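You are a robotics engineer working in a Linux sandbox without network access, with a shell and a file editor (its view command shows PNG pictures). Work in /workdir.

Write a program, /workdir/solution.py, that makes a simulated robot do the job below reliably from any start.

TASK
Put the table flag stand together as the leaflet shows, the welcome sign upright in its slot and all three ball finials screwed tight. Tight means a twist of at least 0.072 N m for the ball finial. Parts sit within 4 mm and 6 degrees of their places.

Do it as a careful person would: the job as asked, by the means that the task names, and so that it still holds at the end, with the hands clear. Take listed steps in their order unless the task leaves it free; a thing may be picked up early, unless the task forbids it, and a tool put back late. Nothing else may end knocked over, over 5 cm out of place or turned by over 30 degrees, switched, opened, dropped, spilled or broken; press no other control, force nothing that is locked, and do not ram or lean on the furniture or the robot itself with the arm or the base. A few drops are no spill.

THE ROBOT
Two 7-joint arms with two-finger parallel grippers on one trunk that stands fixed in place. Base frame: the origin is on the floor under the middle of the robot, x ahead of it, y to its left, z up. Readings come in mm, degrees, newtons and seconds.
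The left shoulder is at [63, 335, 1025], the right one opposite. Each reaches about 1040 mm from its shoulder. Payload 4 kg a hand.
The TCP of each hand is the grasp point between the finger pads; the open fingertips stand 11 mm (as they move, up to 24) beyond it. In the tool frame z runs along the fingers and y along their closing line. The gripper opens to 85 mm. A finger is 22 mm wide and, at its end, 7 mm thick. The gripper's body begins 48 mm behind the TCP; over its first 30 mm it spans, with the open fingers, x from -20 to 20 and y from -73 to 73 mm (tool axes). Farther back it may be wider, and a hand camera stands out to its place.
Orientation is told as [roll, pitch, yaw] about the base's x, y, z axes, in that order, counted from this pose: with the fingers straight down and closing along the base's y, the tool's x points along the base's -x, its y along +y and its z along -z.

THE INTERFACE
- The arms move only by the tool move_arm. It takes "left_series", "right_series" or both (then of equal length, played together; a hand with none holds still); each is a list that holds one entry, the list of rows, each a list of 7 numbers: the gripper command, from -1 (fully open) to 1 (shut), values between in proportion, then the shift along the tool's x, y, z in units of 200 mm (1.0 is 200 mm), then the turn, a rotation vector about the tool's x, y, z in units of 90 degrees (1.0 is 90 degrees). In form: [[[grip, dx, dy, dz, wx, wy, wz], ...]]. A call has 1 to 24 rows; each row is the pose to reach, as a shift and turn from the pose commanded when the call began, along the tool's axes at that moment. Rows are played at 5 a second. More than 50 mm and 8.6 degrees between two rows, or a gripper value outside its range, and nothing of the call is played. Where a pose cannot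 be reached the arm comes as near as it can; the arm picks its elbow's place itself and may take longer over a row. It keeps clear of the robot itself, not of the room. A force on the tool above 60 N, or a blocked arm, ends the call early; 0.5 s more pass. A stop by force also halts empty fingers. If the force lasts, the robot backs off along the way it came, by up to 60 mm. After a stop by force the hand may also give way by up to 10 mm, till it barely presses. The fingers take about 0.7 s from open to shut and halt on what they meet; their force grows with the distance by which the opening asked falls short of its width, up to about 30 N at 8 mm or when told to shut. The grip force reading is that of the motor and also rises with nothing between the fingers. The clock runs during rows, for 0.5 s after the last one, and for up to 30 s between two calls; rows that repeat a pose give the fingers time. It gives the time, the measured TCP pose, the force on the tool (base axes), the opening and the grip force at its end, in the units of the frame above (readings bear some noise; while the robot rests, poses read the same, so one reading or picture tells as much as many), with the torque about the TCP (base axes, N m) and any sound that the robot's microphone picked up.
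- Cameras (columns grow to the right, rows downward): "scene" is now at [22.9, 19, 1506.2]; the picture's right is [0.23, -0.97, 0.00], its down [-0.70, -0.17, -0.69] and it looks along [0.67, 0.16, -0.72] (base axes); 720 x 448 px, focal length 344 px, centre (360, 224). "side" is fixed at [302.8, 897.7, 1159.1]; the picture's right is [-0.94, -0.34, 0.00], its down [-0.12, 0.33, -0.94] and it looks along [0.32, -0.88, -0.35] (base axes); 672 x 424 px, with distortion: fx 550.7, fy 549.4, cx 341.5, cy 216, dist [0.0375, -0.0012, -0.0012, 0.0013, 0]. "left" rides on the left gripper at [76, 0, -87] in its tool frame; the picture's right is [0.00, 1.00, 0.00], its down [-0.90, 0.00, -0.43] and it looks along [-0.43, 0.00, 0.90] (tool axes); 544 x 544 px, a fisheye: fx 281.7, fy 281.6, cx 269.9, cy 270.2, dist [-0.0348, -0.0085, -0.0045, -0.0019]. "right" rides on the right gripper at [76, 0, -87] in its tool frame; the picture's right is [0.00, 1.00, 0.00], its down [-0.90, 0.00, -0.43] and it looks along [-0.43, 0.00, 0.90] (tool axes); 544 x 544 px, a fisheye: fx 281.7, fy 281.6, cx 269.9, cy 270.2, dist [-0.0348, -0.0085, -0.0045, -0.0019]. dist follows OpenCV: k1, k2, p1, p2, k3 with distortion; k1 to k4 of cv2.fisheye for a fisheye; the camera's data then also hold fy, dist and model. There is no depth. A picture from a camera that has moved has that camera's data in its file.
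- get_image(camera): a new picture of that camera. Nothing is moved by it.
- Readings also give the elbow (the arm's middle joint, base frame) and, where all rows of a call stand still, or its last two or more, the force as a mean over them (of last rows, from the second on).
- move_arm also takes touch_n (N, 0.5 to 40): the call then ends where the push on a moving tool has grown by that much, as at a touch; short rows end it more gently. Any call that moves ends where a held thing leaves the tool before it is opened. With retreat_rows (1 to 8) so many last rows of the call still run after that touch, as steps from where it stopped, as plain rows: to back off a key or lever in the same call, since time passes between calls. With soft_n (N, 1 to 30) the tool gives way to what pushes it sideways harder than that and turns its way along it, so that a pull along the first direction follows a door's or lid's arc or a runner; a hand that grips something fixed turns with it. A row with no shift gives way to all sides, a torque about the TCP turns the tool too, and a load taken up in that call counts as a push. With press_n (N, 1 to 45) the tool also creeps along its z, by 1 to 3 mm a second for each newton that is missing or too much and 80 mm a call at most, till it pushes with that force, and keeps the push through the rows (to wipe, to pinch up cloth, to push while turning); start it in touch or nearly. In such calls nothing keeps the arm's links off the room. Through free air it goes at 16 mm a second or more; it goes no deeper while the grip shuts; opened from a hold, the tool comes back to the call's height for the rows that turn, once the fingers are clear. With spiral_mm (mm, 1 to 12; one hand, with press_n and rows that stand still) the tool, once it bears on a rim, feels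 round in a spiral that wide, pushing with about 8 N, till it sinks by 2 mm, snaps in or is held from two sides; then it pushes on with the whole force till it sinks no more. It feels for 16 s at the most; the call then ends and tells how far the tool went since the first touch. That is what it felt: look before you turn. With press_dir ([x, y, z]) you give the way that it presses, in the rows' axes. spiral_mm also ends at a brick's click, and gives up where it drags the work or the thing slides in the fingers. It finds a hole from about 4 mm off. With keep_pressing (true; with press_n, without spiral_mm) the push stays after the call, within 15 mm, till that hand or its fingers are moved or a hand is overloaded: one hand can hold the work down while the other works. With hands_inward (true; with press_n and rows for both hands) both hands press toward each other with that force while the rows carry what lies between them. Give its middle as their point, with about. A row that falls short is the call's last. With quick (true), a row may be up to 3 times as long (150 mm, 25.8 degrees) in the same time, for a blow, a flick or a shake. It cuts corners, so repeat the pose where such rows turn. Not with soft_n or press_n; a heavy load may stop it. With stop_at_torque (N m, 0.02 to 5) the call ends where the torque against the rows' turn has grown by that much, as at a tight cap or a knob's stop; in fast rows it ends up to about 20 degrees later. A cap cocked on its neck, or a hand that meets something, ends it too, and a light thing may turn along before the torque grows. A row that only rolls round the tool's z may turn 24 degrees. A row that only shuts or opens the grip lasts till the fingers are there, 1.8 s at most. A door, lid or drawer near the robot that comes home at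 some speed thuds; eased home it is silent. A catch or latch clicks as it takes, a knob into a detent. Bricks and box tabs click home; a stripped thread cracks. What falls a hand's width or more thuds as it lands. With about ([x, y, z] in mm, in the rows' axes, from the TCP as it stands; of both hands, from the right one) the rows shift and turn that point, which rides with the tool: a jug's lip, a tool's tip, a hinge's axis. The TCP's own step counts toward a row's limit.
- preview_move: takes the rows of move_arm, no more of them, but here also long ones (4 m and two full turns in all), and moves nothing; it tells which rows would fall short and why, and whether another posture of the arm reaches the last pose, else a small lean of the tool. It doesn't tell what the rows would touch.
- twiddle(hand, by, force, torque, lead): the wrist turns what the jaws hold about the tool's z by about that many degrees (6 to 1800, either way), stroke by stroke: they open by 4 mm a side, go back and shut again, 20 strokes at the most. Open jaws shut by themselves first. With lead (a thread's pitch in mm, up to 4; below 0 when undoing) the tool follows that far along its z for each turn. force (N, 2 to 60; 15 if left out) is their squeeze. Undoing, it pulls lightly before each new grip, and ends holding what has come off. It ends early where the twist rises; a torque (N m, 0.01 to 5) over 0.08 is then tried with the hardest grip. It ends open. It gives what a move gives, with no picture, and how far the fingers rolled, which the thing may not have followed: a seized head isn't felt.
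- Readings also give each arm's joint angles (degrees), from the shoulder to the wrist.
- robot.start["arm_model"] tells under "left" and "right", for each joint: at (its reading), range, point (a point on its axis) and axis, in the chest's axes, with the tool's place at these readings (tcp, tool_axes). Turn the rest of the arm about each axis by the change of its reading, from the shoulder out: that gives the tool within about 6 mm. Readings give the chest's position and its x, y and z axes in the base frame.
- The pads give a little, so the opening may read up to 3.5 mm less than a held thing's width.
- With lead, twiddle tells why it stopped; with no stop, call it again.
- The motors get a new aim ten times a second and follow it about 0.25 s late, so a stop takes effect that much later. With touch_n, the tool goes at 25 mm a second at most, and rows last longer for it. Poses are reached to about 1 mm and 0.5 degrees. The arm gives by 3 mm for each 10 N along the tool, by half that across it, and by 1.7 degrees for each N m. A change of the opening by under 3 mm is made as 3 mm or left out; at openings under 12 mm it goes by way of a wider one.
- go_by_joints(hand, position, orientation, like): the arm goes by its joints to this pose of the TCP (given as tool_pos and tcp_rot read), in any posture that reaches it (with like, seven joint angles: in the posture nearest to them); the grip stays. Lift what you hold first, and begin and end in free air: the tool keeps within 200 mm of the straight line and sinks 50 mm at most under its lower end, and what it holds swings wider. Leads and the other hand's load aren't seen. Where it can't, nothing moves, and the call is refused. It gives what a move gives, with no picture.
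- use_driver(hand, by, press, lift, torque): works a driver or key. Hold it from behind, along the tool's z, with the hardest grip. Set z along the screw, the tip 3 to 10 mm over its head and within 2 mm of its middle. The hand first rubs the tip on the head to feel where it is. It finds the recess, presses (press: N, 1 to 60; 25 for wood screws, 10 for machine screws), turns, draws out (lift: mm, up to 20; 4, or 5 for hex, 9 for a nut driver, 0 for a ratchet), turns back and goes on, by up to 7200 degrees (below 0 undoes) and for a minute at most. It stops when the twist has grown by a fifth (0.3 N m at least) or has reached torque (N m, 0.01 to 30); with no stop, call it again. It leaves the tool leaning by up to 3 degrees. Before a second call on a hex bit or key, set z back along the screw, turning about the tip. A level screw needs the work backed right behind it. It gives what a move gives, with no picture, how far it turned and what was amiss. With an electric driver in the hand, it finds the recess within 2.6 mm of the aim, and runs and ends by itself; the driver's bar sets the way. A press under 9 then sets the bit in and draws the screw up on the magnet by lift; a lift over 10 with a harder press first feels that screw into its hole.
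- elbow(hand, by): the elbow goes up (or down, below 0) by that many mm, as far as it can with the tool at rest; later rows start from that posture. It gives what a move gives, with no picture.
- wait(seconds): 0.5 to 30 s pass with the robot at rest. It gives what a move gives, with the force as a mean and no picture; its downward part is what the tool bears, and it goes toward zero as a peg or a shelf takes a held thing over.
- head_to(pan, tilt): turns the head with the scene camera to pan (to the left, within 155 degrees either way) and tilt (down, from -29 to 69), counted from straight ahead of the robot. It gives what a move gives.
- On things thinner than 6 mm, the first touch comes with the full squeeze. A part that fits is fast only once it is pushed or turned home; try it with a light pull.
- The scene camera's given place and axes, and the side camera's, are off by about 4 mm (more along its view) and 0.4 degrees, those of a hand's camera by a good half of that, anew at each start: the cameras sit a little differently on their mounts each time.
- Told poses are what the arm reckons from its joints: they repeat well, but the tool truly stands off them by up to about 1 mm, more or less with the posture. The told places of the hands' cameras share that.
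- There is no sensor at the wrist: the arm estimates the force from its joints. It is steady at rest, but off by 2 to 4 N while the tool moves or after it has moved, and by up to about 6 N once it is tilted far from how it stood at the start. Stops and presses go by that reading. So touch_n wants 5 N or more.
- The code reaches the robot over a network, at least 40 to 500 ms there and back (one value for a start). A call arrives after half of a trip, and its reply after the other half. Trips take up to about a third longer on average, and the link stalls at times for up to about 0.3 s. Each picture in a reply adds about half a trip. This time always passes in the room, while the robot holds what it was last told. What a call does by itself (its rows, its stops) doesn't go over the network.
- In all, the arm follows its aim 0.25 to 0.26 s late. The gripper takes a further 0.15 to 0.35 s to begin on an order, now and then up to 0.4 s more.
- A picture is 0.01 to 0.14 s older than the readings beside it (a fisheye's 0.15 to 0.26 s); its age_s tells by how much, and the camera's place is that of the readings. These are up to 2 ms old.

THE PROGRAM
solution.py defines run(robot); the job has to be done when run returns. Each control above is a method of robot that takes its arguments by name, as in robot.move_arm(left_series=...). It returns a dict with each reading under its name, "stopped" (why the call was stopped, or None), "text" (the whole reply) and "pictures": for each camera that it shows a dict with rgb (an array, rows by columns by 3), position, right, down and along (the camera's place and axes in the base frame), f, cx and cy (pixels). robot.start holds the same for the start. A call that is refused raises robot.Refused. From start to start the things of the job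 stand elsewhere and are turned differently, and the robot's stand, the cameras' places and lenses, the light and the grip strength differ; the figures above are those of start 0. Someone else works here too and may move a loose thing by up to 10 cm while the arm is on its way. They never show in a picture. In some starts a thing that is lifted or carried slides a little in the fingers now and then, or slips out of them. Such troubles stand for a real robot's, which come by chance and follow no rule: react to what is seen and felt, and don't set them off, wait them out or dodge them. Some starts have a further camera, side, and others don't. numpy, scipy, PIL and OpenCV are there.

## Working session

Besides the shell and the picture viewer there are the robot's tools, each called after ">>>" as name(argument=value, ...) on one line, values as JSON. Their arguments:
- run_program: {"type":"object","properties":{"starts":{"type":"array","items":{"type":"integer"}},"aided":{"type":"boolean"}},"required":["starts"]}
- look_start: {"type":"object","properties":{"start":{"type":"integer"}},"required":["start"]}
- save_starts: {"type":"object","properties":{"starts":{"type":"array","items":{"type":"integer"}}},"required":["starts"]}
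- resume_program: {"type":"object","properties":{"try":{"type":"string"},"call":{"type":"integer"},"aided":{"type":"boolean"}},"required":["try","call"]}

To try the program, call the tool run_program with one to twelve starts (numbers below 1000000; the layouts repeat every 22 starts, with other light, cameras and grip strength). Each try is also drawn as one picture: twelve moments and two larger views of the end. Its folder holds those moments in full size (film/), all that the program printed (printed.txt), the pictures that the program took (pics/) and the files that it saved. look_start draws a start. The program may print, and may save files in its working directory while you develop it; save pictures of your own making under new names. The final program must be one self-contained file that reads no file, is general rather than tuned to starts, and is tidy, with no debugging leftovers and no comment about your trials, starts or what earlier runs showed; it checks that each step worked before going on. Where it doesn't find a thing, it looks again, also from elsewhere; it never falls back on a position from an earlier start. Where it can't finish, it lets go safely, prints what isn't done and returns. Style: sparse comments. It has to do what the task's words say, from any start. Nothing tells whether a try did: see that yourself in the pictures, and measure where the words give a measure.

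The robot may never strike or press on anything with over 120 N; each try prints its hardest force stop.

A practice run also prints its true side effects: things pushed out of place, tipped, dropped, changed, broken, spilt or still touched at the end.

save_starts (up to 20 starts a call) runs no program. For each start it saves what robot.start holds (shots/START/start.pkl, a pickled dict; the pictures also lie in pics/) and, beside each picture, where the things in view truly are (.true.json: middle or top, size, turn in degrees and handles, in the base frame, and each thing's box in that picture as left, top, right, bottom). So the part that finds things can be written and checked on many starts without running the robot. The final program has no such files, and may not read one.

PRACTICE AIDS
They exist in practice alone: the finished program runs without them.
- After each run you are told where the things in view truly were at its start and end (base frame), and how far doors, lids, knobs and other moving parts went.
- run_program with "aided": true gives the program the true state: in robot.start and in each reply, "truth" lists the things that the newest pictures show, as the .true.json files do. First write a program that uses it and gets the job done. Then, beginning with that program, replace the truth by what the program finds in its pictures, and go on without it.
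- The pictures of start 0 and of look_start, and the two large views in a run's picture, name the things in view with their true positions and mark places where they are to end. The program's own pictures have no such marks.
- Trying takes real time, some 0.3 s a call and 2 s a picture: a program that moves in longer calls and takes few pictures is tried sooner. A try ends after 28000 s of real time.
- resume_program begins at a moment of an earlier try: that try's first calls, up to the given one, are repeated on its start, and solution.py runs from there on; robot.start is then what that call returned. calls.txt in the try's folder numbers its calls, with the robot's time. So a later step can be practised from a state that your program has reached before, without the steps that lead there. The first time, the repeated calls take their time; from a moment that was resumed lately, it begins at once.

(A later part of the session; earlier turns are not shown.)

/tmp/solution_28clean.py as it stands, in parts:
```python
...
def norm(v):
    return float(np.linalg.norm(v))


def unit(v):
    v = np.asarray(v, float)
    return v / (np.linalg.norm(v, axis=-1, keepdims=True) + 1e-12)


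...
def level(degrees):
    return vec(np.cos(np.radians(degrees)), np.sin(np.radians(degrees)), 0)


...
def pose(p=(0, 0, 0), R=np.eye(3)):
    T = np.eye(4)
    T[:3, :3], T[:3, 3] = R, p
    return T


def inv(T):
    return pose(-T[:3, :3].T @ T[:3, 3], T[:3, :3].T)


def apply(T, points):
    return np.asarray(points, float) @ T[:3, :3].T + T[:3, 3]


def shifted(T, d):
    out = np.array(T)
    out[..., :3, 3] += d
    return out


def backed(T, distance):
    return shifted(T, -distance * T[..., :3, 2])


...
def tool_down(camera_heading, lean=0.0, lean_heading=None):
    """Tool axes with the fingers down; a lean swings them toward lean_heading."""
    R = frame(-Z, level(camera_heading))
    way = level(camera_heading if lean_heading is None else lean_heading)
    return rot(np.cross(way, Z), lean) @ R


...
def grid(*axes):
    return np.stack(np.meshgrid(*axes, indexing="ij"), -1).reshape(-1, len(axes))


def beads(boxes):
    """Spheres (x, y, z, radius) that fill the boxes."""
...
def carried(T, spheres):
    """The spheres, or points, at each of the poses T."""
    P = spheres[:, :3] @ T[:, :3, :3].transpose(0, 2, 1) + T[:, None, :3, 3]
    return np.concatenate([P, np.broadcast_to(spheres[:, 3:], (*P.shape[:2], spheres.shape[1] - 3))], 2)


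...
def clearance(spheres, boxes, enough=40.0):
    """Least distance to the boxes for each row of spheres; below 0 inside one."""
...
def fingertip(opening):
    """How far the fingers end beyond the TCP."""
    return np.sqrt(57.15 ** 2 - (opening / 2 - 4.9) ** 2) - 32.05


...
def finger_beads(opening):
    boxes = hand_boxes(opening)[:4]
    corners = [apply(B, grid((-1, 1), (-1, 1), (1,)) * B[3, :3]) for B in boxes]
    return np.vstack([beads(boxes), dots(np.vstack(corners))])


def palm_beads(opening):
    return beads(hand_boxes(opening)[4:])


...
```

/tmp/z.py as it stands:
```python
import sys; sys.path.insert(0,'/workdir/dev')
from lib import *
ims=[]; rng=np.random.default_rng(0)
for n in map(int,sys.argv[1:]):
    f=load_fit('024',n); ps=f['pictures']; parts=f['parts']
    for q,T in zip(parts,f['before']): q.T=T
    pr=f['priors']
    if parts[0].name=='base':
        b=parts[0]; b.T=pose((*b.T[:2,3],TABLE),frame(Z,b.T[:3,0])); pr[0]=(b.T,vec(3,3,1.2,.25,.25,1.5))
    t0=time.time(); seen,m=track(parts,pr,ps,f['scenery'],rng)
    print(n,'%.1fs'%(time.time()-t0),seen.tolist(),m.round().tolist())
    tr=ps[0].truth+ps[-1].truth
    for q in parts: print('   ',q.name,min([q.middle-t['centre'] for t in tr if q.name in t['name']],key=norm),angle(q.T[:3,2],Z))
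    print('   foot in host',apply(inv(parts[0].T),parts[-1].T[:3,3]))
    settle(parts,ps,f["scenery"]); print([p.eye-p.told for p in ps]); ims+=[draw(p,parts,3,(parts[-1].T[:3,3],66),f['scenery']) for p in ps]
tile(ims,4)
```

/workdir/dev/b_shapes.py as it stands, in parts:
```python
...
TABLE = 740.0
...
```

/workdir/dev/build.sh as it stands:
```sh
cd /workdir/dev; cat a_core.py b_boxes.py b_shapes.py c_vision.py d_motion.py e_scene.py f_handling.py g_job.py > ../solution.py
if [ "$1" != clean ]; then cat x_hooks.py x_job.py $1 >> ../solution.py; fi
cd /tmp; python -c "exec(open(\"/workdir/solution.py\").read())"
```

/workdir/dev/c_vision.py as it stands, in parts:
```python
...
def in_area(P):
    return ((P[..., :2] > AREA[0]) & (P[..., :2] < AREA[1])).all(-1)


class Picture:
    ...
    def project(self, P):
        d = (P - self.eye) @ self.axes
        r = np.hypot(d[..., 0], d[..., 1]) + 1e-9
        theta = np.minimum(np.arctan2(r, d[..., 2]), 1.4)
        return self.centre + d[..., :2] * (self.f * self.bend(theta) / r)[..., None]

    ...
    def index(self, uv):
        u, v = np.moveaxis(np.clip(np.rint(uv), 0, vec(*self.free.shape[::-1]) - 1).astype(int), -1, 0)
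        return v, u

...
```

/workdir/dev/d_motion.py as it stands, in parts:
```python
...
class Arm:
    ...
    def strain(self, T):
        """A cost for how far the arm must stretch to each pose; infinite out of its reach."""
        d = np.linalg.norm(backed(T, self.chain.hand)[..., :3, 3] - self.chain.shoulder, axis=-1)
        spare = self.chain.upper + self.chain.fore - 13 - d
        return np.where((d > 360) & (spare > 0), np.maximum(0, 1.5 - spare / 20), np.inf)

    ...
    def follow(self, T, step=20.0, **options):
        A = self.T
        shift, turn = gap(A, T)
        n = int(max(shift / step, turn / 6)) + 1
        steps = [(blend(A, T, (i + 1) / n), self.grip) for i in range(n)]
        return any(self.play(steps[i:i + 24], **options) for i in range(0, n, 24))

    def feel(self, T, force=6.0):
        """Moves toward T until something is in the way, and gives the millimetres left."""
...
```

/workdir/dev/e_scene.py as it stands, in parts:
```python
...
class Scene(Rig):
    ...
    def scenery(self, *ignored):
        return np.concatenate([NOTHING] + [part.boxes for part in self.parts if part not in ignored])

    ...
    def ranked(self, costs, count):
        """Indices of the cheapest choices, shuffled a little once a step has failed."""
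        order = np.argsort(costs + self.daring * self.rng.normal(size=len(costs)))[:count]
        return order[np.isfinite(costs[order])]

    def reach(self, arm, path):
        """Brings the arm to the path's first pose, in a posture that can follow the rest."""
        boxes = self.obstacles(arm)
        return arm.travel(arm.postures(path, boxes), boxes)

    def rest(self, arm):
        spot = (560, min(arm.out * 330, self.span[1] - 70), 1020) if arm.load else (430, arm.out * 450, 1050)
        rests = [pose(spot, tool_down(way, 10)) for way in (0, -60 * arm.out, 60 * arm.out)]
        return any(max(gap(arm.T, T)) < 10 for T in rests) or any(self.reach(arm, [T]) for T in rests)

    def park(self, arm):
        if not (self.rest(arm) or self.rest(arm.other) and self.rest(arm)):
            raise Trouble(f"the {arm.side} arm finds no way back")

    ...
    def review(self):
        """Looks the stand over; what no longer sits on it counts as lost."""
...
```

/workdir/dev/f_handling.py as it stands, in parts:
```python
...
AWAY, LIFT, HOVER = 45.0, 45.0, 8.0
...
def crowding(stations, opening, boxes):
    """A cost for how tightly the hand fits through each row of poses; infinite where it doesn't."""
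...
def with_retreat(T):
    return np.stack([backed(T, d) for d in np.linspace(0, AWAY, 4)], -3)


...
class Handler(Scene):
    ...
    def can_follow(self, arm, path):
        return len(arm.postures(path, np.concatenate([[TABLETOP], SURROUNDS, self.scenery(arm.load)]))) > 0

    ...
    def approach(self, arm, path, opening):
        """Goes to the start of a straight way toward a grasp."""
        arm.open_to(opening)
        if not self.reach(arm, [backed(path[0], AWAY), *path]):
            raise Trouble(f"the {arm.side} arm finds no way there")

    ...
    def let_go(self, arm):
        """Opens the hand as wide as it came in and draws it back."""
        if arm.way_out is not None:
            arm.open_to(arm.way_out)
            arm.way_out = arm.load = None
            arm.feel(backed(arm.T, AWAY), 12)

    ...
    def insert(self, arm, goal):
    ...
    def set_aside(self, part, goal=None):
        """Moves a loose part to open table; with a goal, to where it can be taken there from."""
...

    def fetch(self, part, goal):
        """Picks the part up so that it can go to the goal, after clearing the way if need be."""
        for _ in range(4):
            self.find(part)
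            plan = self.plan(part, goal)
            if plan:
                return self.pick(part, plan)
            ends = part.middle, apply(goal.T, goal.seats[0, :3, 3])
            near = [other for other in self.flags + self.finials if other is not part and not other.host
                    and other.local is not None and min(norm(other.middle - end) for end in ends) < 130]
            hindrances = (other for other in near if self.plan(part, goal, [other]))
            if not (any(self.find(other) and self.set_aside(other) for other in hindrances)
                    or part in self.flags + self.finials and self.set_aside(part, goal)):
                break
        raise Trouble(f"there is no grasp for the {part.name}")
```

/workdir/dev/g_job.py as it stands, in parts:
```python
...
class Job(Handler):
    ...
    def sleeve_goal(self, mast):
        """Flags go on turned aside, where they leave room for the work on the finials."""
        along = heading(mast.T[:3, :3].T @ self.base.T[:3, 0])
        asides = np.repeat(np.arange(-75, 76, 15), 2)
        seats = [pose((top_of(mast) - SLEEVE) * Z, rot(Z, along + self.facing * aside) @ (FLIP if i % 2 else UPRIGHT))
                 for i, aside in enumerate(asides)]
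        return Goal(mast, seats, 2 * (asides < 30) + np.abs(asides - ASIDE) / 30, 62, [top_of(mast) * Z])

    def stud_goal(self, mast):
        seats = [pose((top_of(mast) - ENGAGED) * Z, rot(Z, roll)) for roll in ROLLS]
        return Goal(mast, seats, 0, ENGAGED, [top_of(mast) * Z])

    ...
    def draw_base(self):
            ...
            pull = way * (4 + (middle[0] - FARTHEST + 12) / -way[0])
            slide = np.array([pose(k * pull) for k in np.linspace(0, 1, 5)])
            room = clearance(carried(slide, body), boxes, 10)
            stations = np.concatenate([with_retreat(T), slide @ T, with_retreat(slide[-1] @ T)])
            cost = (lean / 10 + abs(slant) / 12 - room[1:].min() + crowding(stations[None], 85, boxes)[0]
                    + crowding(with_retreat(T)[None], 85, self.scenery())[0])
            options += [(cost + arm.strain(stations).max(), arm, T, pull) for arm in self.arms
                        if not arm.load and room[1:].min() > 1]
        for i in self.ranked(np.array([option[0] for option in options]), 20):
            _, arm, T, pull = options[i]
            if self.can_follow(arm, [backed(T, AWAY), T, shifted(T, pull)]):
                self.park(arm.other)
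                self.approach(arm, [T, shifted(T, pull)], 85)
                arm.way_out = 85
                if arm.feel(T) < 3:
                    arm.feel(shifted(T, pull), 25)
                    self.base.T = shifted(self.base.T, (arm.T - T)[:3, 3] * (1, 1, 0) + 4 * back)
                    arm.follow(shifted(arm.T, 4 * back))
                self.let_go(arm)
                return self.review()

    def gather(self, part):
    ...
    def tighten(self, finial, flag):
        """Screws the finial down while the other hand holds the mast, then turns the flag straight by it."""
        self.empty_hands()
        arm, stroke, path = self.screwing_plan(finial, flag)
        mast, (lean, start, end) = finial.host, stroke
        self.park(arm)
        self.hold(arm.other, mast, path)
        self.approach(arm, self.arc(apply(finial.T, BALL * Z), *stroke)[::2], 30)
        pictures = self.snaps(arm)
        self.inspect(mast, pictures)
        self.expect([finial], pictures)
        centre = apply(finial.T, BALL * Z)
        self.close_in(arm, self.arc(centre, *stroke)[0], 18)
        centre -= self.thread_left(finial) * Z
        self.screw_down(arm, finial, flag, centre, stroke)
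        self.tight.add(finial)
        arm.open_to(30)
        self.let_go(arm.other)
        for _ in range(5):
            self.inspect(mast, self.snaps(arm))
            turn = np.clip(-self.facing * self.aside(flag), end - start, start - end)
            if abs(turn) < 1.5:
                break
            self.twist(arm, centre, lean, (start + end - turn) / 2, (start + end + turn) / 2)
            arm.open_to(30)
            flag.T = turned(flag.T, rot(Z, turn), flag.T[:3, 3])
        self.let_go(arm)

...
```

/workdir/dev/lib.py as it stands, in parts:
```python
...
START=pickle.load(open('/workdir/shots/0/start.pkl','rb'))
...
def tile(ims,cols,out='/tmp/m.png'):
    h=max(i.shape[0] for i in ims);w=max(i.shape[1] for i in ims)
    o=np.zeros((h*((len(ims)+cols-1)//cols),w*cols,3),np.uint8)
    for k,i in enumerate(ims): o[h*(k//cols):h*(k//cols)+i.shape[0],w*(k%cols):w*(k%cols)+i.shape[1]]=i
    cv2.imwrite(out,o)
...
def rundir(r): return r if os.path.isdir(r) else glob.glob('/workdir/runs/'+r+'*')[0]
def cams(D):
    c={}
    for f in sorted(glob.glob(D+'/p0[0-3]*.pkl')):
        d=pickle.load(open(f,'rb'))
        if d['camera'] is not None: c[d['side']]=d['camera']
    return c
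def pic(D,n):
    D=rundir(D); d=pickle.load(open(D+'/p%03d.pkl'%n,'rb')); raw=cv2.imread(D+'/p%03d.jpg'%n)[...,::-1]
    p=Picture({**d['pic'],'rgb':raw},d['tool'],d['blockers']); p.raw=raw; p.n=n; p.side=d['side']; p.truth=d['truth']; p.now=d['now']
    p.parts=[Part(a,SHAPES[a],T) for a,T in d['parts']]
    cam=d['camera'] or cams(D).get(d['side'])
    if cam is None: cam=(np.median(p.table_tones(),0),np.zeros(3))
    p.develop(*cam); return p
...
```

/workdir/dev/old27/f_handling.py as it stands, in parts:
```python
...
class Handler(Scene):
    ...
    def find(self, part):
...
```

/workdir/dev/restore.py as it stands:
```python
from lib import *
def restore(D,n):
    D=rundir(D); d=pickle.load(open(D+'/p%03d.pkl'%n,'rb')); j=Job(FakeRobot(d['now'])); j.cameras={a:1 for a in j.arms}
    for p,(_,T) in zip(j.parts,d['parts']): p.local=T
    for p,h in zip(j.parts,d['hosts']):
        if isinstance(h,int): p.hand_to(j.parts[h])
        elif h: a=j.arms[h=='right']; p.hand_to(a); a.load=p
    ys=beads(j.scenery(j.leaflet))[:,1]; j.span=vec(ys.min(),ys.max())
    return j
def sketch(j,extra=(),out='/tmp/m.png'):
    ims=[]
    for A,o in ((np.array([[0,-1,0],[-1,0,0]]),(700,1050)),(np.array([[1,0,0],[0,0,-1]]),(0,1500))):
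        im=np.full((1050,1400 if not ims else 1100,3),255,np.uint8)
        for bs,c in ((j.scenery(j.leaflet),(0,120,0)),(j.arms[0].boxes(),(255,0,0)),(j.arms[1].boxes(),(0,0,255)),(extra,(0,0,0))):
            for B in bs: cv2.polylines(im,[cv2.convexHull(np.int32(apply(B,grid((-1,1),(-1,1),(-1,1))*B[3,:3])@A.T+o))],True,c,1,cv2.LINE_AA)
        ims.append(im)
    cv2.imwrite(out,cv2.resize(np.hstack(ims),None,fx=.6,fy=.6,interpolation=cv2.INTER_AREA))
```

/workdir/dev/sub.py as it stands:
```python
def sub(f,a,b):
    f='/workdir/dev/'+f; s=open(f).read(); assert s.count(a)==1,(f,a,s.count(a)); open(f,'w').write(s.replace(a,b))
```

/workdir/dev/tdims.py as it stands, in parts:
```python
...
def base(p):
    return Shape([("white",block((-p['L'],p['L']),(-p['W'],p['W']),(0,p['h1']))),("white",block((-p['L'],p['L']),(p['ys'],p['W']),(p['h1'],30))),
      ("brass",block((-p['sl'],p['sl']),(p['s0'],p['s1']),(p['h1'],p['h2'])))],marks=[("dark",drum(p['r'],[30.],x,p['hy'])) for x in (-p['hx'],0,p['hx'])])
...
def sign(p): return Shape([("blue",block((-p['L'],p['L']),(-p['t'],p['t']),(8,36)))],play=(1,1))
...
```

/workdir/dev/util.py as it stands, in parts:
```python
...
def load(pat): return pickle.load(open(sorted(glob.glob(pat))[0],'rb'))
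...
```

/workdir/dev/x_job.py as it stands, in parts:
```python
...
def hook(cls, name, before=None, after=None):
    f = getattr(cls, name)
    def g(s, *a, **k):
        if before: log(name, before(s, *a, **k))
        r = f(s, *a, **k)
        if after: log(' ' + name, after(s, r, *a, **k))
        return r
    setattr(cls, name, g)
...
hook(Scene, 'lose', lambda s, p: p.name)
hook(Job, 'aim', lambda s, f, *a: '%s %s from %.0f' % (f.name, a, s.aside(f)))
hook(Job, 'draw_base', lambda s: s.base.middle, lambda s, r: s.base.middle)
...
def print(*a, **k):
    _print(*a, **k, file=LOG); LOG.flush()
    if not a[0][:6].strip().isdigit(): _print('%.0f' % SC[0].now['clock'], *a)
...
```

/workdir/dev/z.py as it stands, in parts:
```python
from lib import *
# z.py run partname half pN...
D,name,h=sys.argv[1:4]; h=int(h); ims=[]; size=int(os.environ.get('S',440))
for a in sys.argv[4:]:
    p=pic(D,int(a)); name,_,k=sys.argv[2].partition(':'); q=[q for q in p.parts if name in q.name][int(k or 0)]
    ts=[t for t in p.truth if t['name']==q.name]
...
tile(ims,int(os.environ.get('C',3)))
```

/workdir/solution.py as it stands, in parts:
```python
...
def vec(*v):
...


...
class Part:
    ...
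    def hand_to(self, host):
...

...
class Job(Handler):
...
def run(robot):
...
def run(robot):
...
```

```bash
cd /workdir/dev; export OMP_NUM_THREADS=1; cat > /tmp/e.py <<'E'
import sys; sys.path.insert(0,'/workdir/dev')
from sub import sub
sub('f_handling.py','''        if not self.reach(arm, [backed(path[0], AWAY), *path]):
''','''        path = [backed(path[0], AWAY), *path]
        if not (self.reach(arm, path) or self.rest(arm) and self.reach(arm, path)):
''')
sub('f_handling.py','''    def fetch(self, part, goal):''','''    def shove(self, part, options, opening, force):
        """Moves a loose part with the fingers by the best option, given as (cost, arm, pose, shift)."""
        for i in self.ranked(np.array([option[0] for option in options]), 20):
            _, arm, T, shift = options[i]
            if self.can_follow(arm, [backed(T, AWAY), T, shifted(T, shift)]):
                self.park(arm.other)
                self.approach(arm, [T, shifted(T, shift)], opening)
                arm.way_out = opening
                if arm.feel(T) < 3:
                    arm.feel(shifted(T, shift), force)
                    part.T = shifted(part.T, (arm.T - T)[:3, 3] * (1, 1, 0) - 4 * unit(shift))
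                    arm.feel(shifted(arm.T, -4 * unit(shift)), force)
                self.let_go(arm)
                return True
        return False

    def nudge(self, part):
        """Pushes a lying part that offers no grasp along its freest way, with the fingers shut."""
        body, boxes, options = beads(part.boxes), self.scenery(part), []
        stout = body[body[:, 3] > 0.6 * body[:, 3].max()]
        stout = stout[self.rng.permutation(len(stout))[:8]]
        for way in range(0, 360, 15):
            slide = np.array([pose(k * level(way)) for k in np.linspace(0, 45, 6)])
            room = clearance(carried(slide, body), boxes, 20)
            if room.min() < min(room[0], 0) - 4 or not in_area(part.middle + 100 * level(way)):
                continue
            tips = stout[:, :3] - (stout[:, 3:] + 15) * level(way) - 2 * Z
            tips[:, 2] = np.maximum(tips[:, 2], TABLE + 1.2)
            T = np.array([backed(pose(tip, tool_down(way + camera, lean, 0)), fingertip(0))
                          for tip in tips for camera in range(0, 360, 90) for lean in (0, 20)])
            stations = np.concatenate([with_retreat(T), slide @ T[:, None]], 1)
            cost = (crowding(stations, 0, boxes) + crowding(with_retreat(T), 0, part.boxes) - room[1:].mean() / 2
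                    + level(way)[0] + np.abs((T[:, :3, 3] - part.middle) @ level(way + 90)) / 10)
            options += [option for arm in self.arms for option in zip(
                cost + arm.strain(stations).max(1), itertools.repeat(arm), T, itertools.repeat(slide[-1, :3, 3]))]
        return abs(part.T[2, 2]) < 0.9 and self.shove(part, options, 0, 8)

    def fetch(self, part, goal):''')
sub('f_handling.py','''        for _ in range(4):
            self.find(part)
            plan = self.plan(part, goal)''','''        for _ in range(5):
            self.find(part)
            plan = self.plan(part, goal)''')
sub('f_handling.py','''            if not (any(self.find(other) and self.set_aside(other) for other in hindrances)
                    or part in self.flags + self.finials and self.set_aside(part, goal)):''','''            can_rest = part in self.flags or part.T[2, 2] < 0.9
            if not (any(self.find(other) and self.set_aside(other) for other in hindrances)
                    or can_rest and self.set_aside(part, goal) or self.nudge(part)):''')
sub('g_job.py','''        for i in self.ranked(np.array([option[0] for option in options]), 20):
            _, arm, T, pull = options[i]
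            if self.can_follow(arm, [backed(T, AWAY), T, shifted(T, pull)]):
                self.park(arm.other)
                self.approach(arm, [T, shifted(T, pull)], 85)
                arm.way_out = 85
                if arm.feel(T) < 3:
                    arm.feel(shifted(T, pull), 25)
                    self.base.T = shifted(self.base.T, (arm.T - T)[:3, 3] * (1, 1, 0) + 4 * back)
                    arm.follow(shifted(arm.T, 4 * back))
                self.let_go(arm)
                return self.review()
''','''        if self.shove(self.base, options, 85, 25):
            self.review()
''')
sub('g_job.py','''            self.find(part)
            if not self.set_aside(part, self.sleeve_goal(mast) if part in self.flags else self.stud_goal(mast)):
                self.set_aside(part)
''','''            goal = self.sleeve_goal(mast) if part in self.flags else self.stud_goal(mast)
            for _ in range(3):
                self.find(part)
                if self.set_aside(part, goal) or self.set_aside(part) or not self.nudge(part):
                    break
''')
sub('x_job.py','''hook(Job, 'aim',''','''hook(Handler, 'shove', lambda s, p, o, *a: '%s %d options' % (p.name, sum(np.isfinite(x[0]) for x in o)), lambda s, r, p, *a: (r, p.middle))
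hook(Job, 'aim',''')
E
python /tmp/e.py; grep -n "fell short" -B8 ../runs/031_start62/log.txt | cut -c1-200
cat > t_tmp.py <<'E'
from restore import *
j=restore('031_start59',138); f=j.flags[0]
def shove(part,options,opening,force):
    c=np.array([o[0] for o in options]); print(len(c),np.isfinite(c).sum())
    for i in j.ranked(c,6):
        _,a,T,s=options[i]; print(c[i],a.side,T[:3,3],T[:3,2],T[:3,0],s,j.can_follow(a,[backed(T,AWAY),T,shifted(T,s)]))
j.shove=shove
t=time.time(); j.nudge(f); print(time.time()-t)
E
python t_tmp.py; grep -n -E " 12[5-9][0-9]\.[0-9] s" ../runs/031_start59/calls.txt | head -30
```

```text
10-   144 pick white flag left w14 slew 0 lean 33 [792.8 -17.8 772.1]
11-   164   ! move_arm stopped in row 8 (left hand): touch 
12-   167   ! move_arm stopped in row 3 (left hand): touch 
13-Could not bring the white flag forward: something is in the fingers' way
14-   170 review 
15-   215 examine base True p21 [769.5 119.4 754.8] err [ 0.5 -0.6 -0.2] yaw -91/-91 tilt 0/0
16-   215 STEP ['draw the base nearer'] cpu 23
17-   215 draw_base [769.5 119.4 754.8]
18:Could not draw the base nearer: the left arm fell short
672 0
0.3525092601776123
618:618 1251.0 s wait
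619:619 1251.2 s get_image
620:620 1253.0 s go_by_joints
621:621 1256.8 s go_by_joints
622:622 1259.5 s go_by_joints
623:623 1261.4 s go_by_joints
624:624 1262.6 s wait
625:625 1262.8 s get_image
626:626 1267.5 s go_by_joints
627:627 1270.7 s go_by_joints
628:628 1272.5 s go_by_joints
629:629 1274.6 s go_by_joints
630:630 1276.3 s move_arm
631:631 1279.3 s go_by_joints
632:632 1280.5 s wait
633:633 1280.7 s get_image
634:634 1284.1 s go_by_joints
635:635 1287.1 s go_by_joints
636:636 1288.2 s wait
637:637 1288.4 s get_image
```

```bash
cd /workdir/dev; export OMP_NUM_THREADS=1; cat > t_tmp.py <<'E'
from restore import *
j=restore('031_start59',138); part=f=j.flags[0]
body, boxes = beads(part.boxes), j.scenery(part)
print(part.middle, body[:,3].max(), body[body[:,3]>4])
for way in range(0,360,15):
    slide = np.array([pose(k * level(way)) for k in np.linspace(0, 45, 6)])
    print(way,clearance(carried(slide, body), boxes, 20))
for q in j.parts:
    if q is not f and q.local is not None:
        c=clearance(body[None],q.boxes,60)[0]
        if c<60: print(q.name,c)
sketch(j)
E
python t_tmp.py
```

```text
[721.92 -14.34 752.61] 6.961653267577914 [[748.72 -43.85 761.63   6.96]
 [751.36 -36.26 759.92   6.96]
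 [754.   -28.68 758.2    6.96]
 [756.63 -21.09 756.49   6.96]
 [759.27 -13.5  754.77   6.96]
 [761.91  -5.91 753.06   6.96]]
0 [-1.02 -1.35 -2.72 -2.97 -2.96 -2.25]
15 [-1.02 -2.08 -4.53 -4.53 -4.77 -4.78]
30 [-1.02 -3.65 -4.53 -4.77 -4.77 -4.78]
45 [-1.02 -4.28 -4.54 -4.77 -4.77 -8.54]
60 [ -1.02  -3.77  -4.28  -4.53 -11.08 -11.12]
75 [ -1.02  -3.5   -4.28  -7.14 -11.13 -12.84]
90 [ -1.02  -3.5   -3.5   -8.77 -11.13 -12.85]
105 [ -1.02  -2.72  -2.72  -8.57 -11.14 -10.34]
120 [-1.02 -2.72 -1.94 -6.3  -2.78 -2.78]
135 [-1.02 -2.37 -1.93 -1.15 -2.77 -2.77]
150 [-1.02 -2.3  -2.38 -0.72 -1.2  -2.76]
165 [-1.02 -2.45 -2.99 -4.15 -0.78 -0.45]
180 [-1.02 -3.06 -4.09 -7.93 -3.21 -2.53]
195 [-1.02 -3.21 -5.72 -5.82 -6.57 -5.93]
210 [-1.02 -2.97 -5.77 -6.95 -7.56 -8.11]
225 [-1.02 -3.16 -5.7  -7.49 -7.51 -7.52]
240 [-1.02 -2.21 -3.99 -5.72 -7.44 -7.45]
255 [-1.02 -1.64 -3.23 -4.83 -6.46 -7.75]
270 [-1.02 -2.09 -3.46 -5.34 -7.   -7.8 ]
285 [-1.02 -1.84 -3.7  -5.57 -7.35 -7.73]
300 [-1.02 -2.41 -3.42 -5.27 -6.91 -7.68]
315 [-1.02 -1.88 -3.14 -4.64 -6.28 -7.65]
330 [-1.02 -2.8  -2.51 -3.61 -4.9  -6.21]
345 [-1.02 -1.41 -1.7  -2.52 -3.28 -4.31]
base 1.6479889883960295
short mast 40.86750863173355
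flag holder -1.0179453270478518
```

```bash
cd /workdir/dev; export OMP_NUM_THREADS=1; cat > t_tmp.py <<'E'
from restore import *
j=restore('031_start59',138); part=f=j.flags[0]
body, boxes = beads(part.boxes), j.scenery(part)
stout = body[body[:, 3] > 0.6 * body[:, 3].max()]
for way in (135,150,165,0):
  for lean in (20,35):
    slide = np.array([pose(k * level(way)) for k in np.linspace(0, 45, 6)])
    tips = stout[:, :3] - (stout[:, 3:] + 15) * level(way) - 2 * Z
    T = np.array([backed(pose(tip, tool_down(way + camera, lean, 0)), fingertip(0)) for tip in tips for camera in range(0, 360, 90)])
    stations = np.concatenate([with_retreat(T), slide @ T[:, None]], 1)
    fin=lambda c: np.isfinite(c).sum()
    S=stations.reshape(-1,4,4)
    print(way,lean,fin(crowding(stations,0,boxes)),fin(crowding(with_retreat(T),0,part.boxes)),[fin(a.strain(stations).max(1)) for a in j.arms])
    print('  fi',clearance(carried(S,finger_beads(0)),boxes,20).reshape(len(T),-1).min(1).round(0))
    print('  pa',clearance(carried(S,palm_beads(0)),boxes,20).reshape(len(T),-1).min(1).round(0))
E
python t_tmp.py
```

```text
135 20 1 0 [np.int64(24), np.int64(24)]
  fi [-2. -0. -2. -0. -0. -0. -0. -0. -2. -2. -2. -2.  0. -2.  0. -2.  0.  3.  0.  3. -3. -2. -3. -2.]
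  pa [ 12.  11.  12.  11.   9.  10.   9.   4.   7.  11.   7.  -3.   7.  14.   7.  -9.   4.  16.   4. -15.  -3.   9.  -3. -13.]
135 35 1 0 [np.int64(24), np.int64(24)]
  fi [-7. -6. -7. -6. -3. -3. -3. -3. -3. -5. -3. -5. -4. -4. -4. -4.  0.  1.  0.  1. -1. -1. -1. -1.]
  pa [ 5.  1.  5.  1.  1. -1.  1. -1. -3. -2. -3. -2. -5.  2. -5.  2. -3.  8. -3.  4. -4. 15. -4. -3.]
150 20 1 0 [np.int64(24), np.int64(24)]
  fi [-6. -4. -6. -4. -0.  0. -0.  0. -2. -1. -2. -1. -2. -3. -2. -3.  1.  0.  1.  0.  0.  2.  0.  2.]
  pa [ 13.  10.  13.   7.  10.   9.  10.  -1.   8.  10.   8.  -7.   7.  13.   7. -12.   0.  13.   0. -15.  -6.   5.  -6. -15.]
150 35 1 0 [np.int64(24), np.int64(24)]
  fi [-7. -8. -7. -8. -4. -2. -4. -2. -5. -4. -5. -4. -3. -4. -3. -4.  0.  0.  0.  0. -0.  2. -0.  2.]
  pa [ 7. -0.  7. -0.  2. -2.  2. -2. -1. -2. -1. -2. -3.  2. -3.  2. -1.  9. -1.  2. -0. 16. -0. -0.]
165 20 0 12 [np.int64(24), np.int64(24)]
  fi [-8. -8. -8. -8. -4. -2. -4. -2. -2. -1. -2. -1. -3. -2. -3. -2.  0. -2.  0. -2.  4.  4.  4.  4.]
  pa [ 15.  10.  15.   5.  12.   9.  12.  -1.  10.   9.  10.  -8.   7.  11.   7. -12.  -1.   8.  -1.  -8.  -8.   0.  -8.  -4.]
165 35 4 0 [np.int64(24), np.int64(24)]
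  fi [-8. -8. -8. -8. -5. -4. -5. -4. -5. -3. -5. -3. -4. -5. -4. -5. -3. -1. -3. -1.  3.  2.  3.  2.]
  pa [ 8. -0.  8. -0.  3. -3.  3. -3.  1. -2.  1. -2. -1.  3. -1.  3.  1.  9.  1.  9.  4. 14.  4. 14.]
0 20 0 0 [np.int64(24), np.int64(24)]
  fi [-4. -7. -4. -7. -8. -7. -8. -7. -2. -0. -2. -0. -3. -2. -3. -2. -1. -3. -1. -3.  1.  1.  1.  1.]
  pa [ 17.  11.  17.  11.  13.   9.  13.   9.   9.   8.  11.   8.   4.   2.   4.   2.  -3.  -5.  -3.  -5.  -9. -11.  -9. -11.]
0 35 4 0 [np.int64(24), np.int64(24)]
  fi [-4. -8. -4. -8. -9. -7. -9. -7. -4. -1. -4. -1. -5. -3. -5. -3. -2. -5. -2. -5.  1.  1.  1.  1.]
  pa [10.  0. 10.  0.  6. -2.  6. -2.  3. -3.  3. -3.  2.  2.  2.  2.  2.  8.  2.  8.  6. 10.  6. 10.]
```

```bash
cd /workdir/dev; export OMP_NUM_THREADS=1; cat > /tmp/e.py <<'E'
import sys; sys.path.insert(0,'/workdir/dev')
from sub import sub
s=open('f_handling.py').read()
a=s.index('    def nudge('); b=s.index('    def fetch(')
s=s[:a]+'''    def nudge(self, part):
        """Pushes a lying part that offers no grasp along its freest way, with the fingers shut."""
        body, boxes, options = beads(part.boxes), self.scenery(part), []
        stout = self.rng.permutation(body[body[:, 3] > 0.6 * body[:, 3].max()])[:8]
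        for way, length in grid(range(0, 360, 15), (30, 50)):
            slide = np.array([pose(k * level(way)) for k in np.linspace(0, length, 6)])
            room = clearance(carried(slide, body), boxes, 20)
            if room.min() < min(room[0], 0) - 4 or not in_area(part.middle + 100 * level(way)):
                continue
            T = np.array([backed(pose(bead[:3] - (bead[3] + 12) * level(way), tool_down(way + camera, lean, 0)), 25)
                          for bead in stout for camera in range(0, 360, 90) for lean in (0, 20, 35)])
            start = shifted(T, -8 * level(way))
            stations = np.concatenate([with_retreat(start), slide @ T[:, None]], 1)
            cost = (crowding(stations, 0, boxes) + crowding(with_retreat(start), 0, part.boxes) - room[1:].mean() / 2
                    - length / 10 + level(way)[0] + np.abs((T[:, :3, 3] - part.middle) @ level(way + 90)) / 10)
            for arm in self.arms:
                options += [(c, arm, S, (length + 8) * level(way))
                            for c, S in zip(cost + arm.strain(stations).max(1), start)]
        return abs(part.T[2, 2]) < 0.9 and self.shove(part, options, 0, 8)

'''+s[b:]
open('f_handling.py','w').write(s)
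E
python /tmp/e.py; python -c "
from lib import *; print(fingertip(0))"
cat > t_tmp.py <<'E'
from restore import *
j=restore('031_start59',138); f=j.flags[0]
def shove(part,options,opening,force):
    c=np.array([o[0] for o in options]); print(len(c),np.isfinite(c).sum())
    for i in j.ranked(c,6):
        _,a,T,s=options[i]; print(c[i],a.side,T[:3,3],T[:3,2],T[:3,0],s,j.can_follow(a,[backed(T,AWAY),T,shifted(T,s)]))
j.shove=shove
t=time.time(); j.nudge(f); print(time.time()-t)
E
python t_tmp.py
```

```text
24.8895512802832
2304 40
-1.1702647852594552 right [771.49 -35.65 781.7 ] [ 0.34  0.   -0.94] [-0.24 -0.97 -0.09] [-56.02  15.01   0.  ] True
-0.8017734778176966 right [766.16 -49.74 783.41] [ 0.34  0.   -0.94] [-0.47 -0.87 -0.17] [-50.23  29.     0.  ] True
-0.7984812848590368 right [766.16 -49.74 783.41] [ 0.34  0.   -0.94] [-0.81  0.5  -0.3 ] [-50.23  29.     0.  ] True
-0.7984812848590359 right [766.16 -49.74 783.41] [ 0.34  0.   -0.94] [ 0.81 -0.5   0.3 ] [-50.23  29.     0.  ] True
-0.7452158627741694 right [768.8  -42.16 781.7 ] [ 0.34  0.   -0.94] [-0.47 -0.87 -0.17] [-50.23  29.     0.  ] True
-0.4032195058655794 right [761.87 -55.33 783.41] [ 0.34  0.   -0.94] [-0.66  0.71 -0.24] [-41.01  41.01   0.  ] True
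1.237170934677124
```

```bash
cd /workdir/dev; export OMP_NUM_THREADS=1; cat > mkres.py <<'E'
# python mkres.py RUN N LIMIT [extra python run with j] : hooked build that starts from the state known at picture N
from restore import *
import subprocess
D=rundir(sys.argv[1]); n=int(sys.argv[2]); d=pickle.load(open(D+'/p%03d.pkl'%n,'rb')); c=cams(D)
L=lambda a: None if a is None else np.asarray(a).tolist()
open('/tmp/x_res.py','w').write(f'''
ARM={START['arm_model']!r}
PARTS={[L(T) for _,T in d['parts']]!r}
HOSTS={d['hosts']!r}
CAMS={ {k:(L(v[0]),L(v[1])) for k,v in c.items()}!r}
LIMIT={sys.argv[3]}
_jinit=Job.__init__
def jinit(j,robot):
    robot.start.setdefault('arm_model',ARM)
    _jinit(j,robot)
    for p,T in zip(j.parts,PARTS): p.local=None if T is None else np.array(T)
    for p,h in zip(j.parts,HOSTS):
        if isinstance(h,int): p.hand_to(j.parts[h])
    j.cameras={{a:tuple(map(np.array,CAMS[a.side])) for a in j.arms}}
    ys=beads(j.scenery(j.leaflet))[:,1]; j.span=vec(ys.min(),ys.max()); j.gathered=set(j.pieces)
    {sys.argv[4] if len(sys.argv)>4 else 'pass'}
Job.__init__=jinit
''')
subprocess.run(['sh','/workdir/dev/build.sh','/tmp/x_res.py'])
E
python mkres.py 031_start59 138 1500; tail -5 ../solution.py | cut -c1-150
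```

```text
        if isinstance(h,int): p.hand_to(j.parts[h])
    j.cameras={a:tuple(map(np.array,CAMS[a.side])) for a in j.arms}
    ys=beads(j.scenery(j.leaflet))[:,1]; j.span=vec(ys.min(),ys.max()); j.gathered=set(j.pieces)
    pass
Job.__init__=jinit
```

>>> resume_program(try="031_start59", call=625, aided=true)

```text
start 59: the program ran to its end; ended at 1518 s after 130 calls; force stops 0; side effects: none; picture: runs/032_start59/film.png
truly, at the start (base frame, mm): flag stand base middle [745.0, 138.0, 755.0], turned -84.0 degrees; short mast middle [670.0, 412.0, 816.0], turned 1.0 degrees; pink flag middle [776.0, -30.0, 753.0], turned 140.0 degrees; tall mast middle [810.0, 414.0, 833.0], turned 1.0 degrees; red flag middle [570.0, -20.0, 744.0], turned -148.0 degrees; short mast middle [740.0, 413.0, 816.0], turned 1.0 degrees; white flag middle [748.0, -177.0, 744.0], turned -22.0 degrees; welcome sign middle [605.0, 111.0, 766.0], turned -58.0 degrees; ball finial middle [589.0, 354.0, 749.0], turned 16.0 degrees; ball finial middle [539.0, 291.0, 749.0], turned -123.0 degrees; ball finial middle [508.0, 17.0, 749.0], turned 74.0 degrees; flag holder middle [659.0, -93.0, 761.0], turned -76.0 degrees; sign holder middle [605.0, 111.0, 748.0], turned -58.0 degrees
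truly, at the end (base frame, mm): flag stand base middle [745.0, 138.0, 755.0], turned -84.0 degrees; short mast middle [751.0, 229.0, 818.0], turned 12.0 degrees; pink flag middle [745.0, 194.0, 851.0], turned -99.0 degrees; tall mast middle [759.0, 140.0, 835.0], turned -61.0 degrees; red flag middle [786.0, 117.0, 886.0], turned -41.0 degrees; short mast middle [768.0, 50.0, 818.0], turned -55.0 degrees; white flag middle [788.0, 20.0, 851.0], turned -56.0 degrees; welcome sign middle [720.0, 136.0, 766.0], turned -84.0 degrees; ball finial middle [589.0, 354.0, 749.0], turned 16.0 degrees; ball finial middle [539.0, 291.0, 749.0], turned -123.0 degrees; ball finial middle [768.0, 50.0, 899.0], turned 152.0 degrees; leaflet middle [934.0, 106.0, 873.0], turned -94.0 degrees; sign holder middle [605.0, 111.0, 748.0], turned -58.0 degrees; flag holder middle [655.0, -93.0, 761.0], turned -75.0 degrees; mast holder middle [740.0, 413.0, 754.0], turned -89.0 degrees
1518 stopped early
1518 cpu 17 pictures 26
```

```bash
cd /workdir; cut -c1-200 runs/032_start59/log.txt | head -30
```

```text
  1264 review 
  1286 examine base True p2 [744.8 138.4 754.5] err [-0.2  0.4 -0.5] yaw -84/-84 tilt 0/0
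  1286  inspect f1 p1,2 base 299/398 186/270 d[0.1 0.7 0.1] err [-0.   1.1  0.1] yaw -84/-84 tilt 0/0; welcom 23/36 16/29 d[0.  0.7 0.1] err [0.3 0.7 0.1] yaw 96/-84 tilt 0/0
  1286  inspect f2 p1,2 base 293/394 179/268 d[ 0.   0.  -0.1] err [ 0.1  1.2 -0.1] yaw -84/-84 tilt 0/0; tall m 7/41 16/37 d[-0.3 -0.3 -0.3] err [ 0.4  0.2 -0.3] tilt 0/0; red fl 73/103 76/98 d[-0.8 
  1286  inspect f3 p1,2 base 299/393 184/270 d[-0.1 -0.1  0. ] err [0.  1.1 0. ] yaw -84/-84 tilt 0/0; short  34/50 69/106 d[-0.2 -0.5  0.3] err [ 0.   0.7 -0.2] tilt 0/0
  1286  inspect f4 p1,2 base 302/395 182/267 d[-0.  -0.1  0.1] err [0.  1.1 0.1] yaw -84/-84 tilt 0/0; short  13/27 6/13 d[-0.1 -0.2 -0.2] err [ 0.   0.3 -0.7] tilt 1/0; white  40/88 4/6 d[-0.4 -0.4 -
  1286 STEP ['put the pink flag on'] cpu 3
  1308 examine pink flag True p4 [722.9 -13.8 752.2] err [-0.1  0.2  0.2] yaw 162/162 tilt 102/102
  1308 set_aside pink flag
  1308  set_aside False
  1308 shove pink flag 40 options
  1334  shove (True, array([676.5,  13.8, 752.2]))
  1359 examine pink flag True p6 [683.4  13.  751.9] err [-0.6 -0.  -0.1] yaw 148/148 tilt 96/97
  1359 pick pink flag left w55 slew 0 lean 12 [678.5  17.9 765.7]
  1375  close_in left open 55.2 off [0.8 0.3 0. ] F [0.8, -0.3, -0.6] | f5 p7 pink f 149/187 d[ 0.1 -0.1 -0. ] err [-0.5 -0.1 -0.1] yaw 148/148 tilt 96/97
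  1378  fit_load f6 p8 pink f 147/212 d[ 0.1 -0.  -0.3] err [-0.7 -0.6 -0.4] yaw 148/148 tilt 95/96
  1392  carry True lean 91
  1402  fit_load f7 p9,10 base 115/159 186/246 d[ 0.8 -1.6  0.5] err [ 0.8 -0.4  0.5] yaw -84/-84 tilt 0/0; short  75/112 38/50 d[ 1.2 -1.9  0.6] err [ 1.3 -0.9  0.1] tilt 1/0; pink f 142/214 104/136 
  1410  fit_load f8 p11,12 base 139/168 89/142 d[-0.  -0.3  0.8] err [ 0.8 -0.8  0.8] yaw -84/-84 tilt 0/0; short  60/88 10/16 d[ 0.5 -0.4  0.9] err [ 0.7 -1.1  0.4] tilt 1/0; pink f 143/215 68/95 d[-
  1410  offset [0.7 0.1 0.7]
  1418  offset [0.6 0.2 1.5]
  1418  confirm f9 p13,14 base 139/205 134/198 d[0.2 0.3 0.6] err [ 1.1 -0.4  0.6] yaw -84/-84 tilt 0/0; short  50/68 21/34 d[0.1 0.4 0.8] err [ 0.6 -0.6  0.3] tilt 1/0; pink f 124/185 95/134 d[0.1 0.
  1418 STEP ['put a finial on'] cpu 13
  1451 examine ball finial True p16 [507.1  17.3 749.4] err [-0.9  0.3  0.4] yaw 73/74 tilt 89/88
  1451 pick ball finial left w18 slew 0 lean 30 [501.5   5.6 768.6]
  1474  close_in left open 17.5 off [ 0.6  0.7 -0.2] F [1.4, -0.2, 0.7] | f10 p17 ball f 33/43 d[ 0.2  0.4 -0. ] err [-0.7  0.7  0.4] yaw 73/74 tilt 89/88
  1478  fit_load f11 p18 ball f 29/45 d[ 0.3 -0.1 -0.7] err [0.4 0.3 0.3] tilt 88/88
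  1489  carry True lean 59
  1500  fit_load f12 p19,20 base 196/250 186/280 d[-0.1 -0.3  0.5] err [ 1.  -0.7  0.5] yaw -85/-84 tilt 0/0; short  51/61 35/46 d[-0.6 -0.4  0.7] err [ 0.7 -1.4  0.2] tilt 0/0; white  60/135 103/191 
  1501  carry False lean 58
```

```bash
cd /workdir/dev; export OMP_NUM_THREADS=1; grep -n "welcome sign\|welcom" ../runs/031_start55/log.txt | head -8 | cut -c1-120; RAW=1 S=440 python z.py 031_start55 sign 90 15 16 19 20 21 22
```

```text
26:   269 examine welcome sign True p24 [614.7  56.9 766.2] err [ 0.7 -0.1  0.2] yaw 74/-106 tilt 2/0
27:   269 pick welcome sign left w4 slew 0 lean 15 [612.4  52.5 795.6]
28:   288  close_in left open 4.1 off [-0.7  0.5  0.1] F [-0.1, -0.7, -0.1] | f5 p25 welcom 56/81 d[ 0.  -0.2 -0. ] err 
29:   291  fit_load f6 p26 welcom 57/81 d[-0.1  1.3 -0.1] err [1.3 1.2 0. ] yaw 74/-106 tilt 1/1
31:   338  fit_load f7 p27,28,29 base 322/523 171/299 249/343 d[-0.8 -0.5 -0.5] err [ 0.  -0.1 -0.5] yaw -85/-85 tilt 0/
32:   346  fit_load f8 p30,31 base 318/504 249/343 d[ 0.  -0.3 -0.3] err [ 0.1 -0.4 -0.3] yaw -85/-85 tilt 0/0; welcom 4
35:   356  confirm f9 p32,33 base 347/531 308/412 d[-0.1  0.5 -0.1] err [-0.   0.2 -0.1] yaw -85/-85 tilt 0/0; welcom 50
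69:   670  inspect f22 p60,61 base 327/524 255/383 d[ 0.1 -0.3 -0.4] err [ 1.   0.5 -0.4] yaw -85/-85 tilt 0/0; welcom 2
```

View /tmp/m.png

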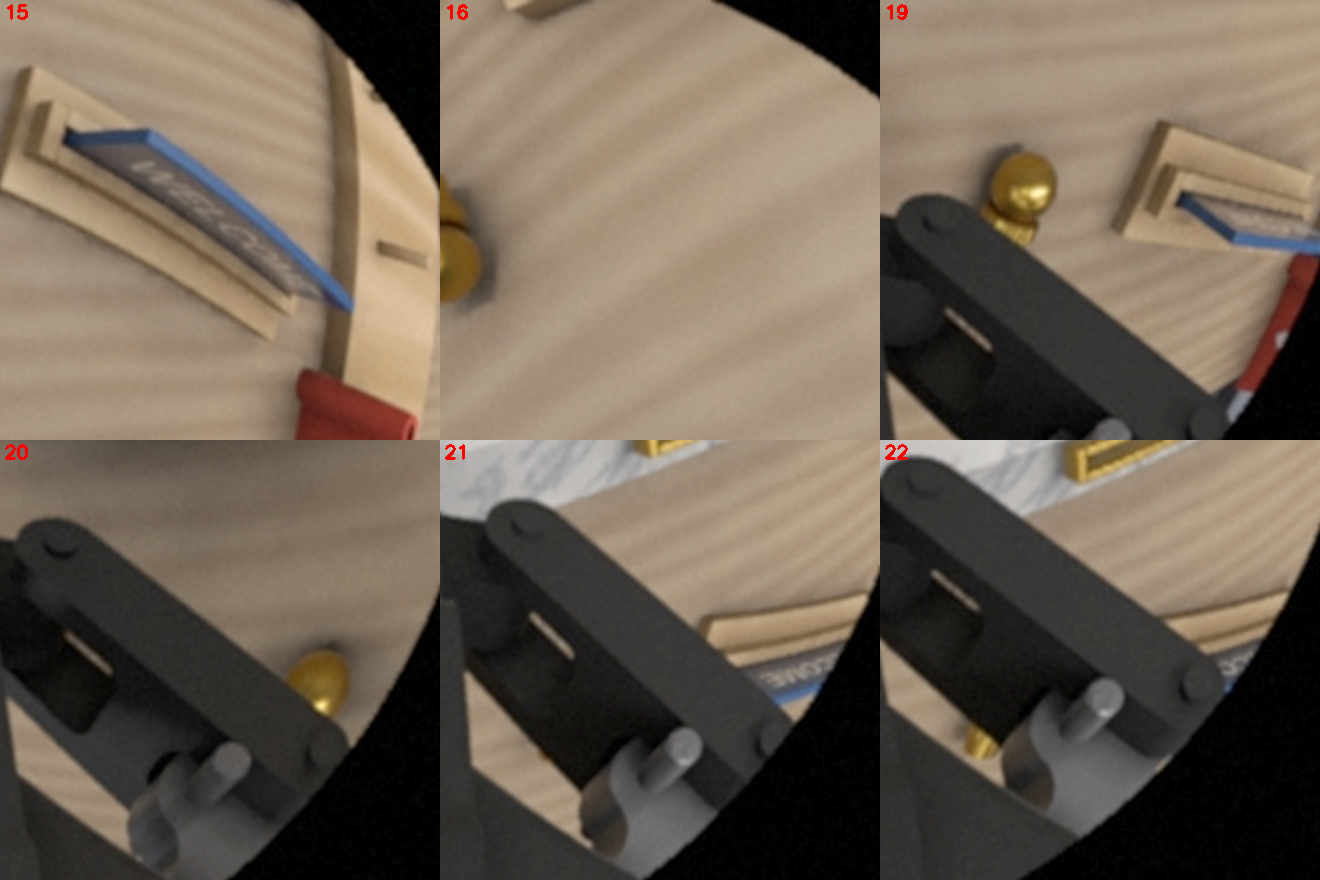

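```bash
cd /workdir/dev; export OMP_NUM_THREADS=1; cat > t_tmp.py <<'E'
from lib import *
ims=[]
for D,ns in (('031_start55',(23,24,28,29)),('031_start54',range(13,40)),('031_start61',range(13,40)),('031_start63',range(13,40))):
  k=0
  for n in ns:
    p=pic(D,n); s=p.parts[2]
    t=[t for t in p.truth if t['name']=='welcome sign']
    if not t: continue
    T=s.T
    e=apply(inv(T),p.eye)
    if abs(unit(e-(0,0,18))[1])<.5 or norm(e)>260 or k>2: continue
    k+=1
    x,z=np.meshgrid(np.arange(-55,55,.25)*-np.sign(e[1]),np.arange(40,-4,-.25))
    uv=p.project(apply(T,np.dstack([x,0*x+1.9*np.sign(e[1]),z])))
    im=cv2.remap(p.raw[...,::-1].copy(),np.float32(uv),None,cv2.INTER_CUBIC)
    for zz in (0,18,36): cv2.line(im,(0,int((40-zz)*4)),(14,int((40-zz)*4)),(0,0,255))
    cv2.putText(im,'%s %d'%(D[-2:],n),(20,12),0,.4,(0,0,255)); ims.append(im)
tile(ims,3)
E
python t_tmp.py
```

```text
(no output)
```

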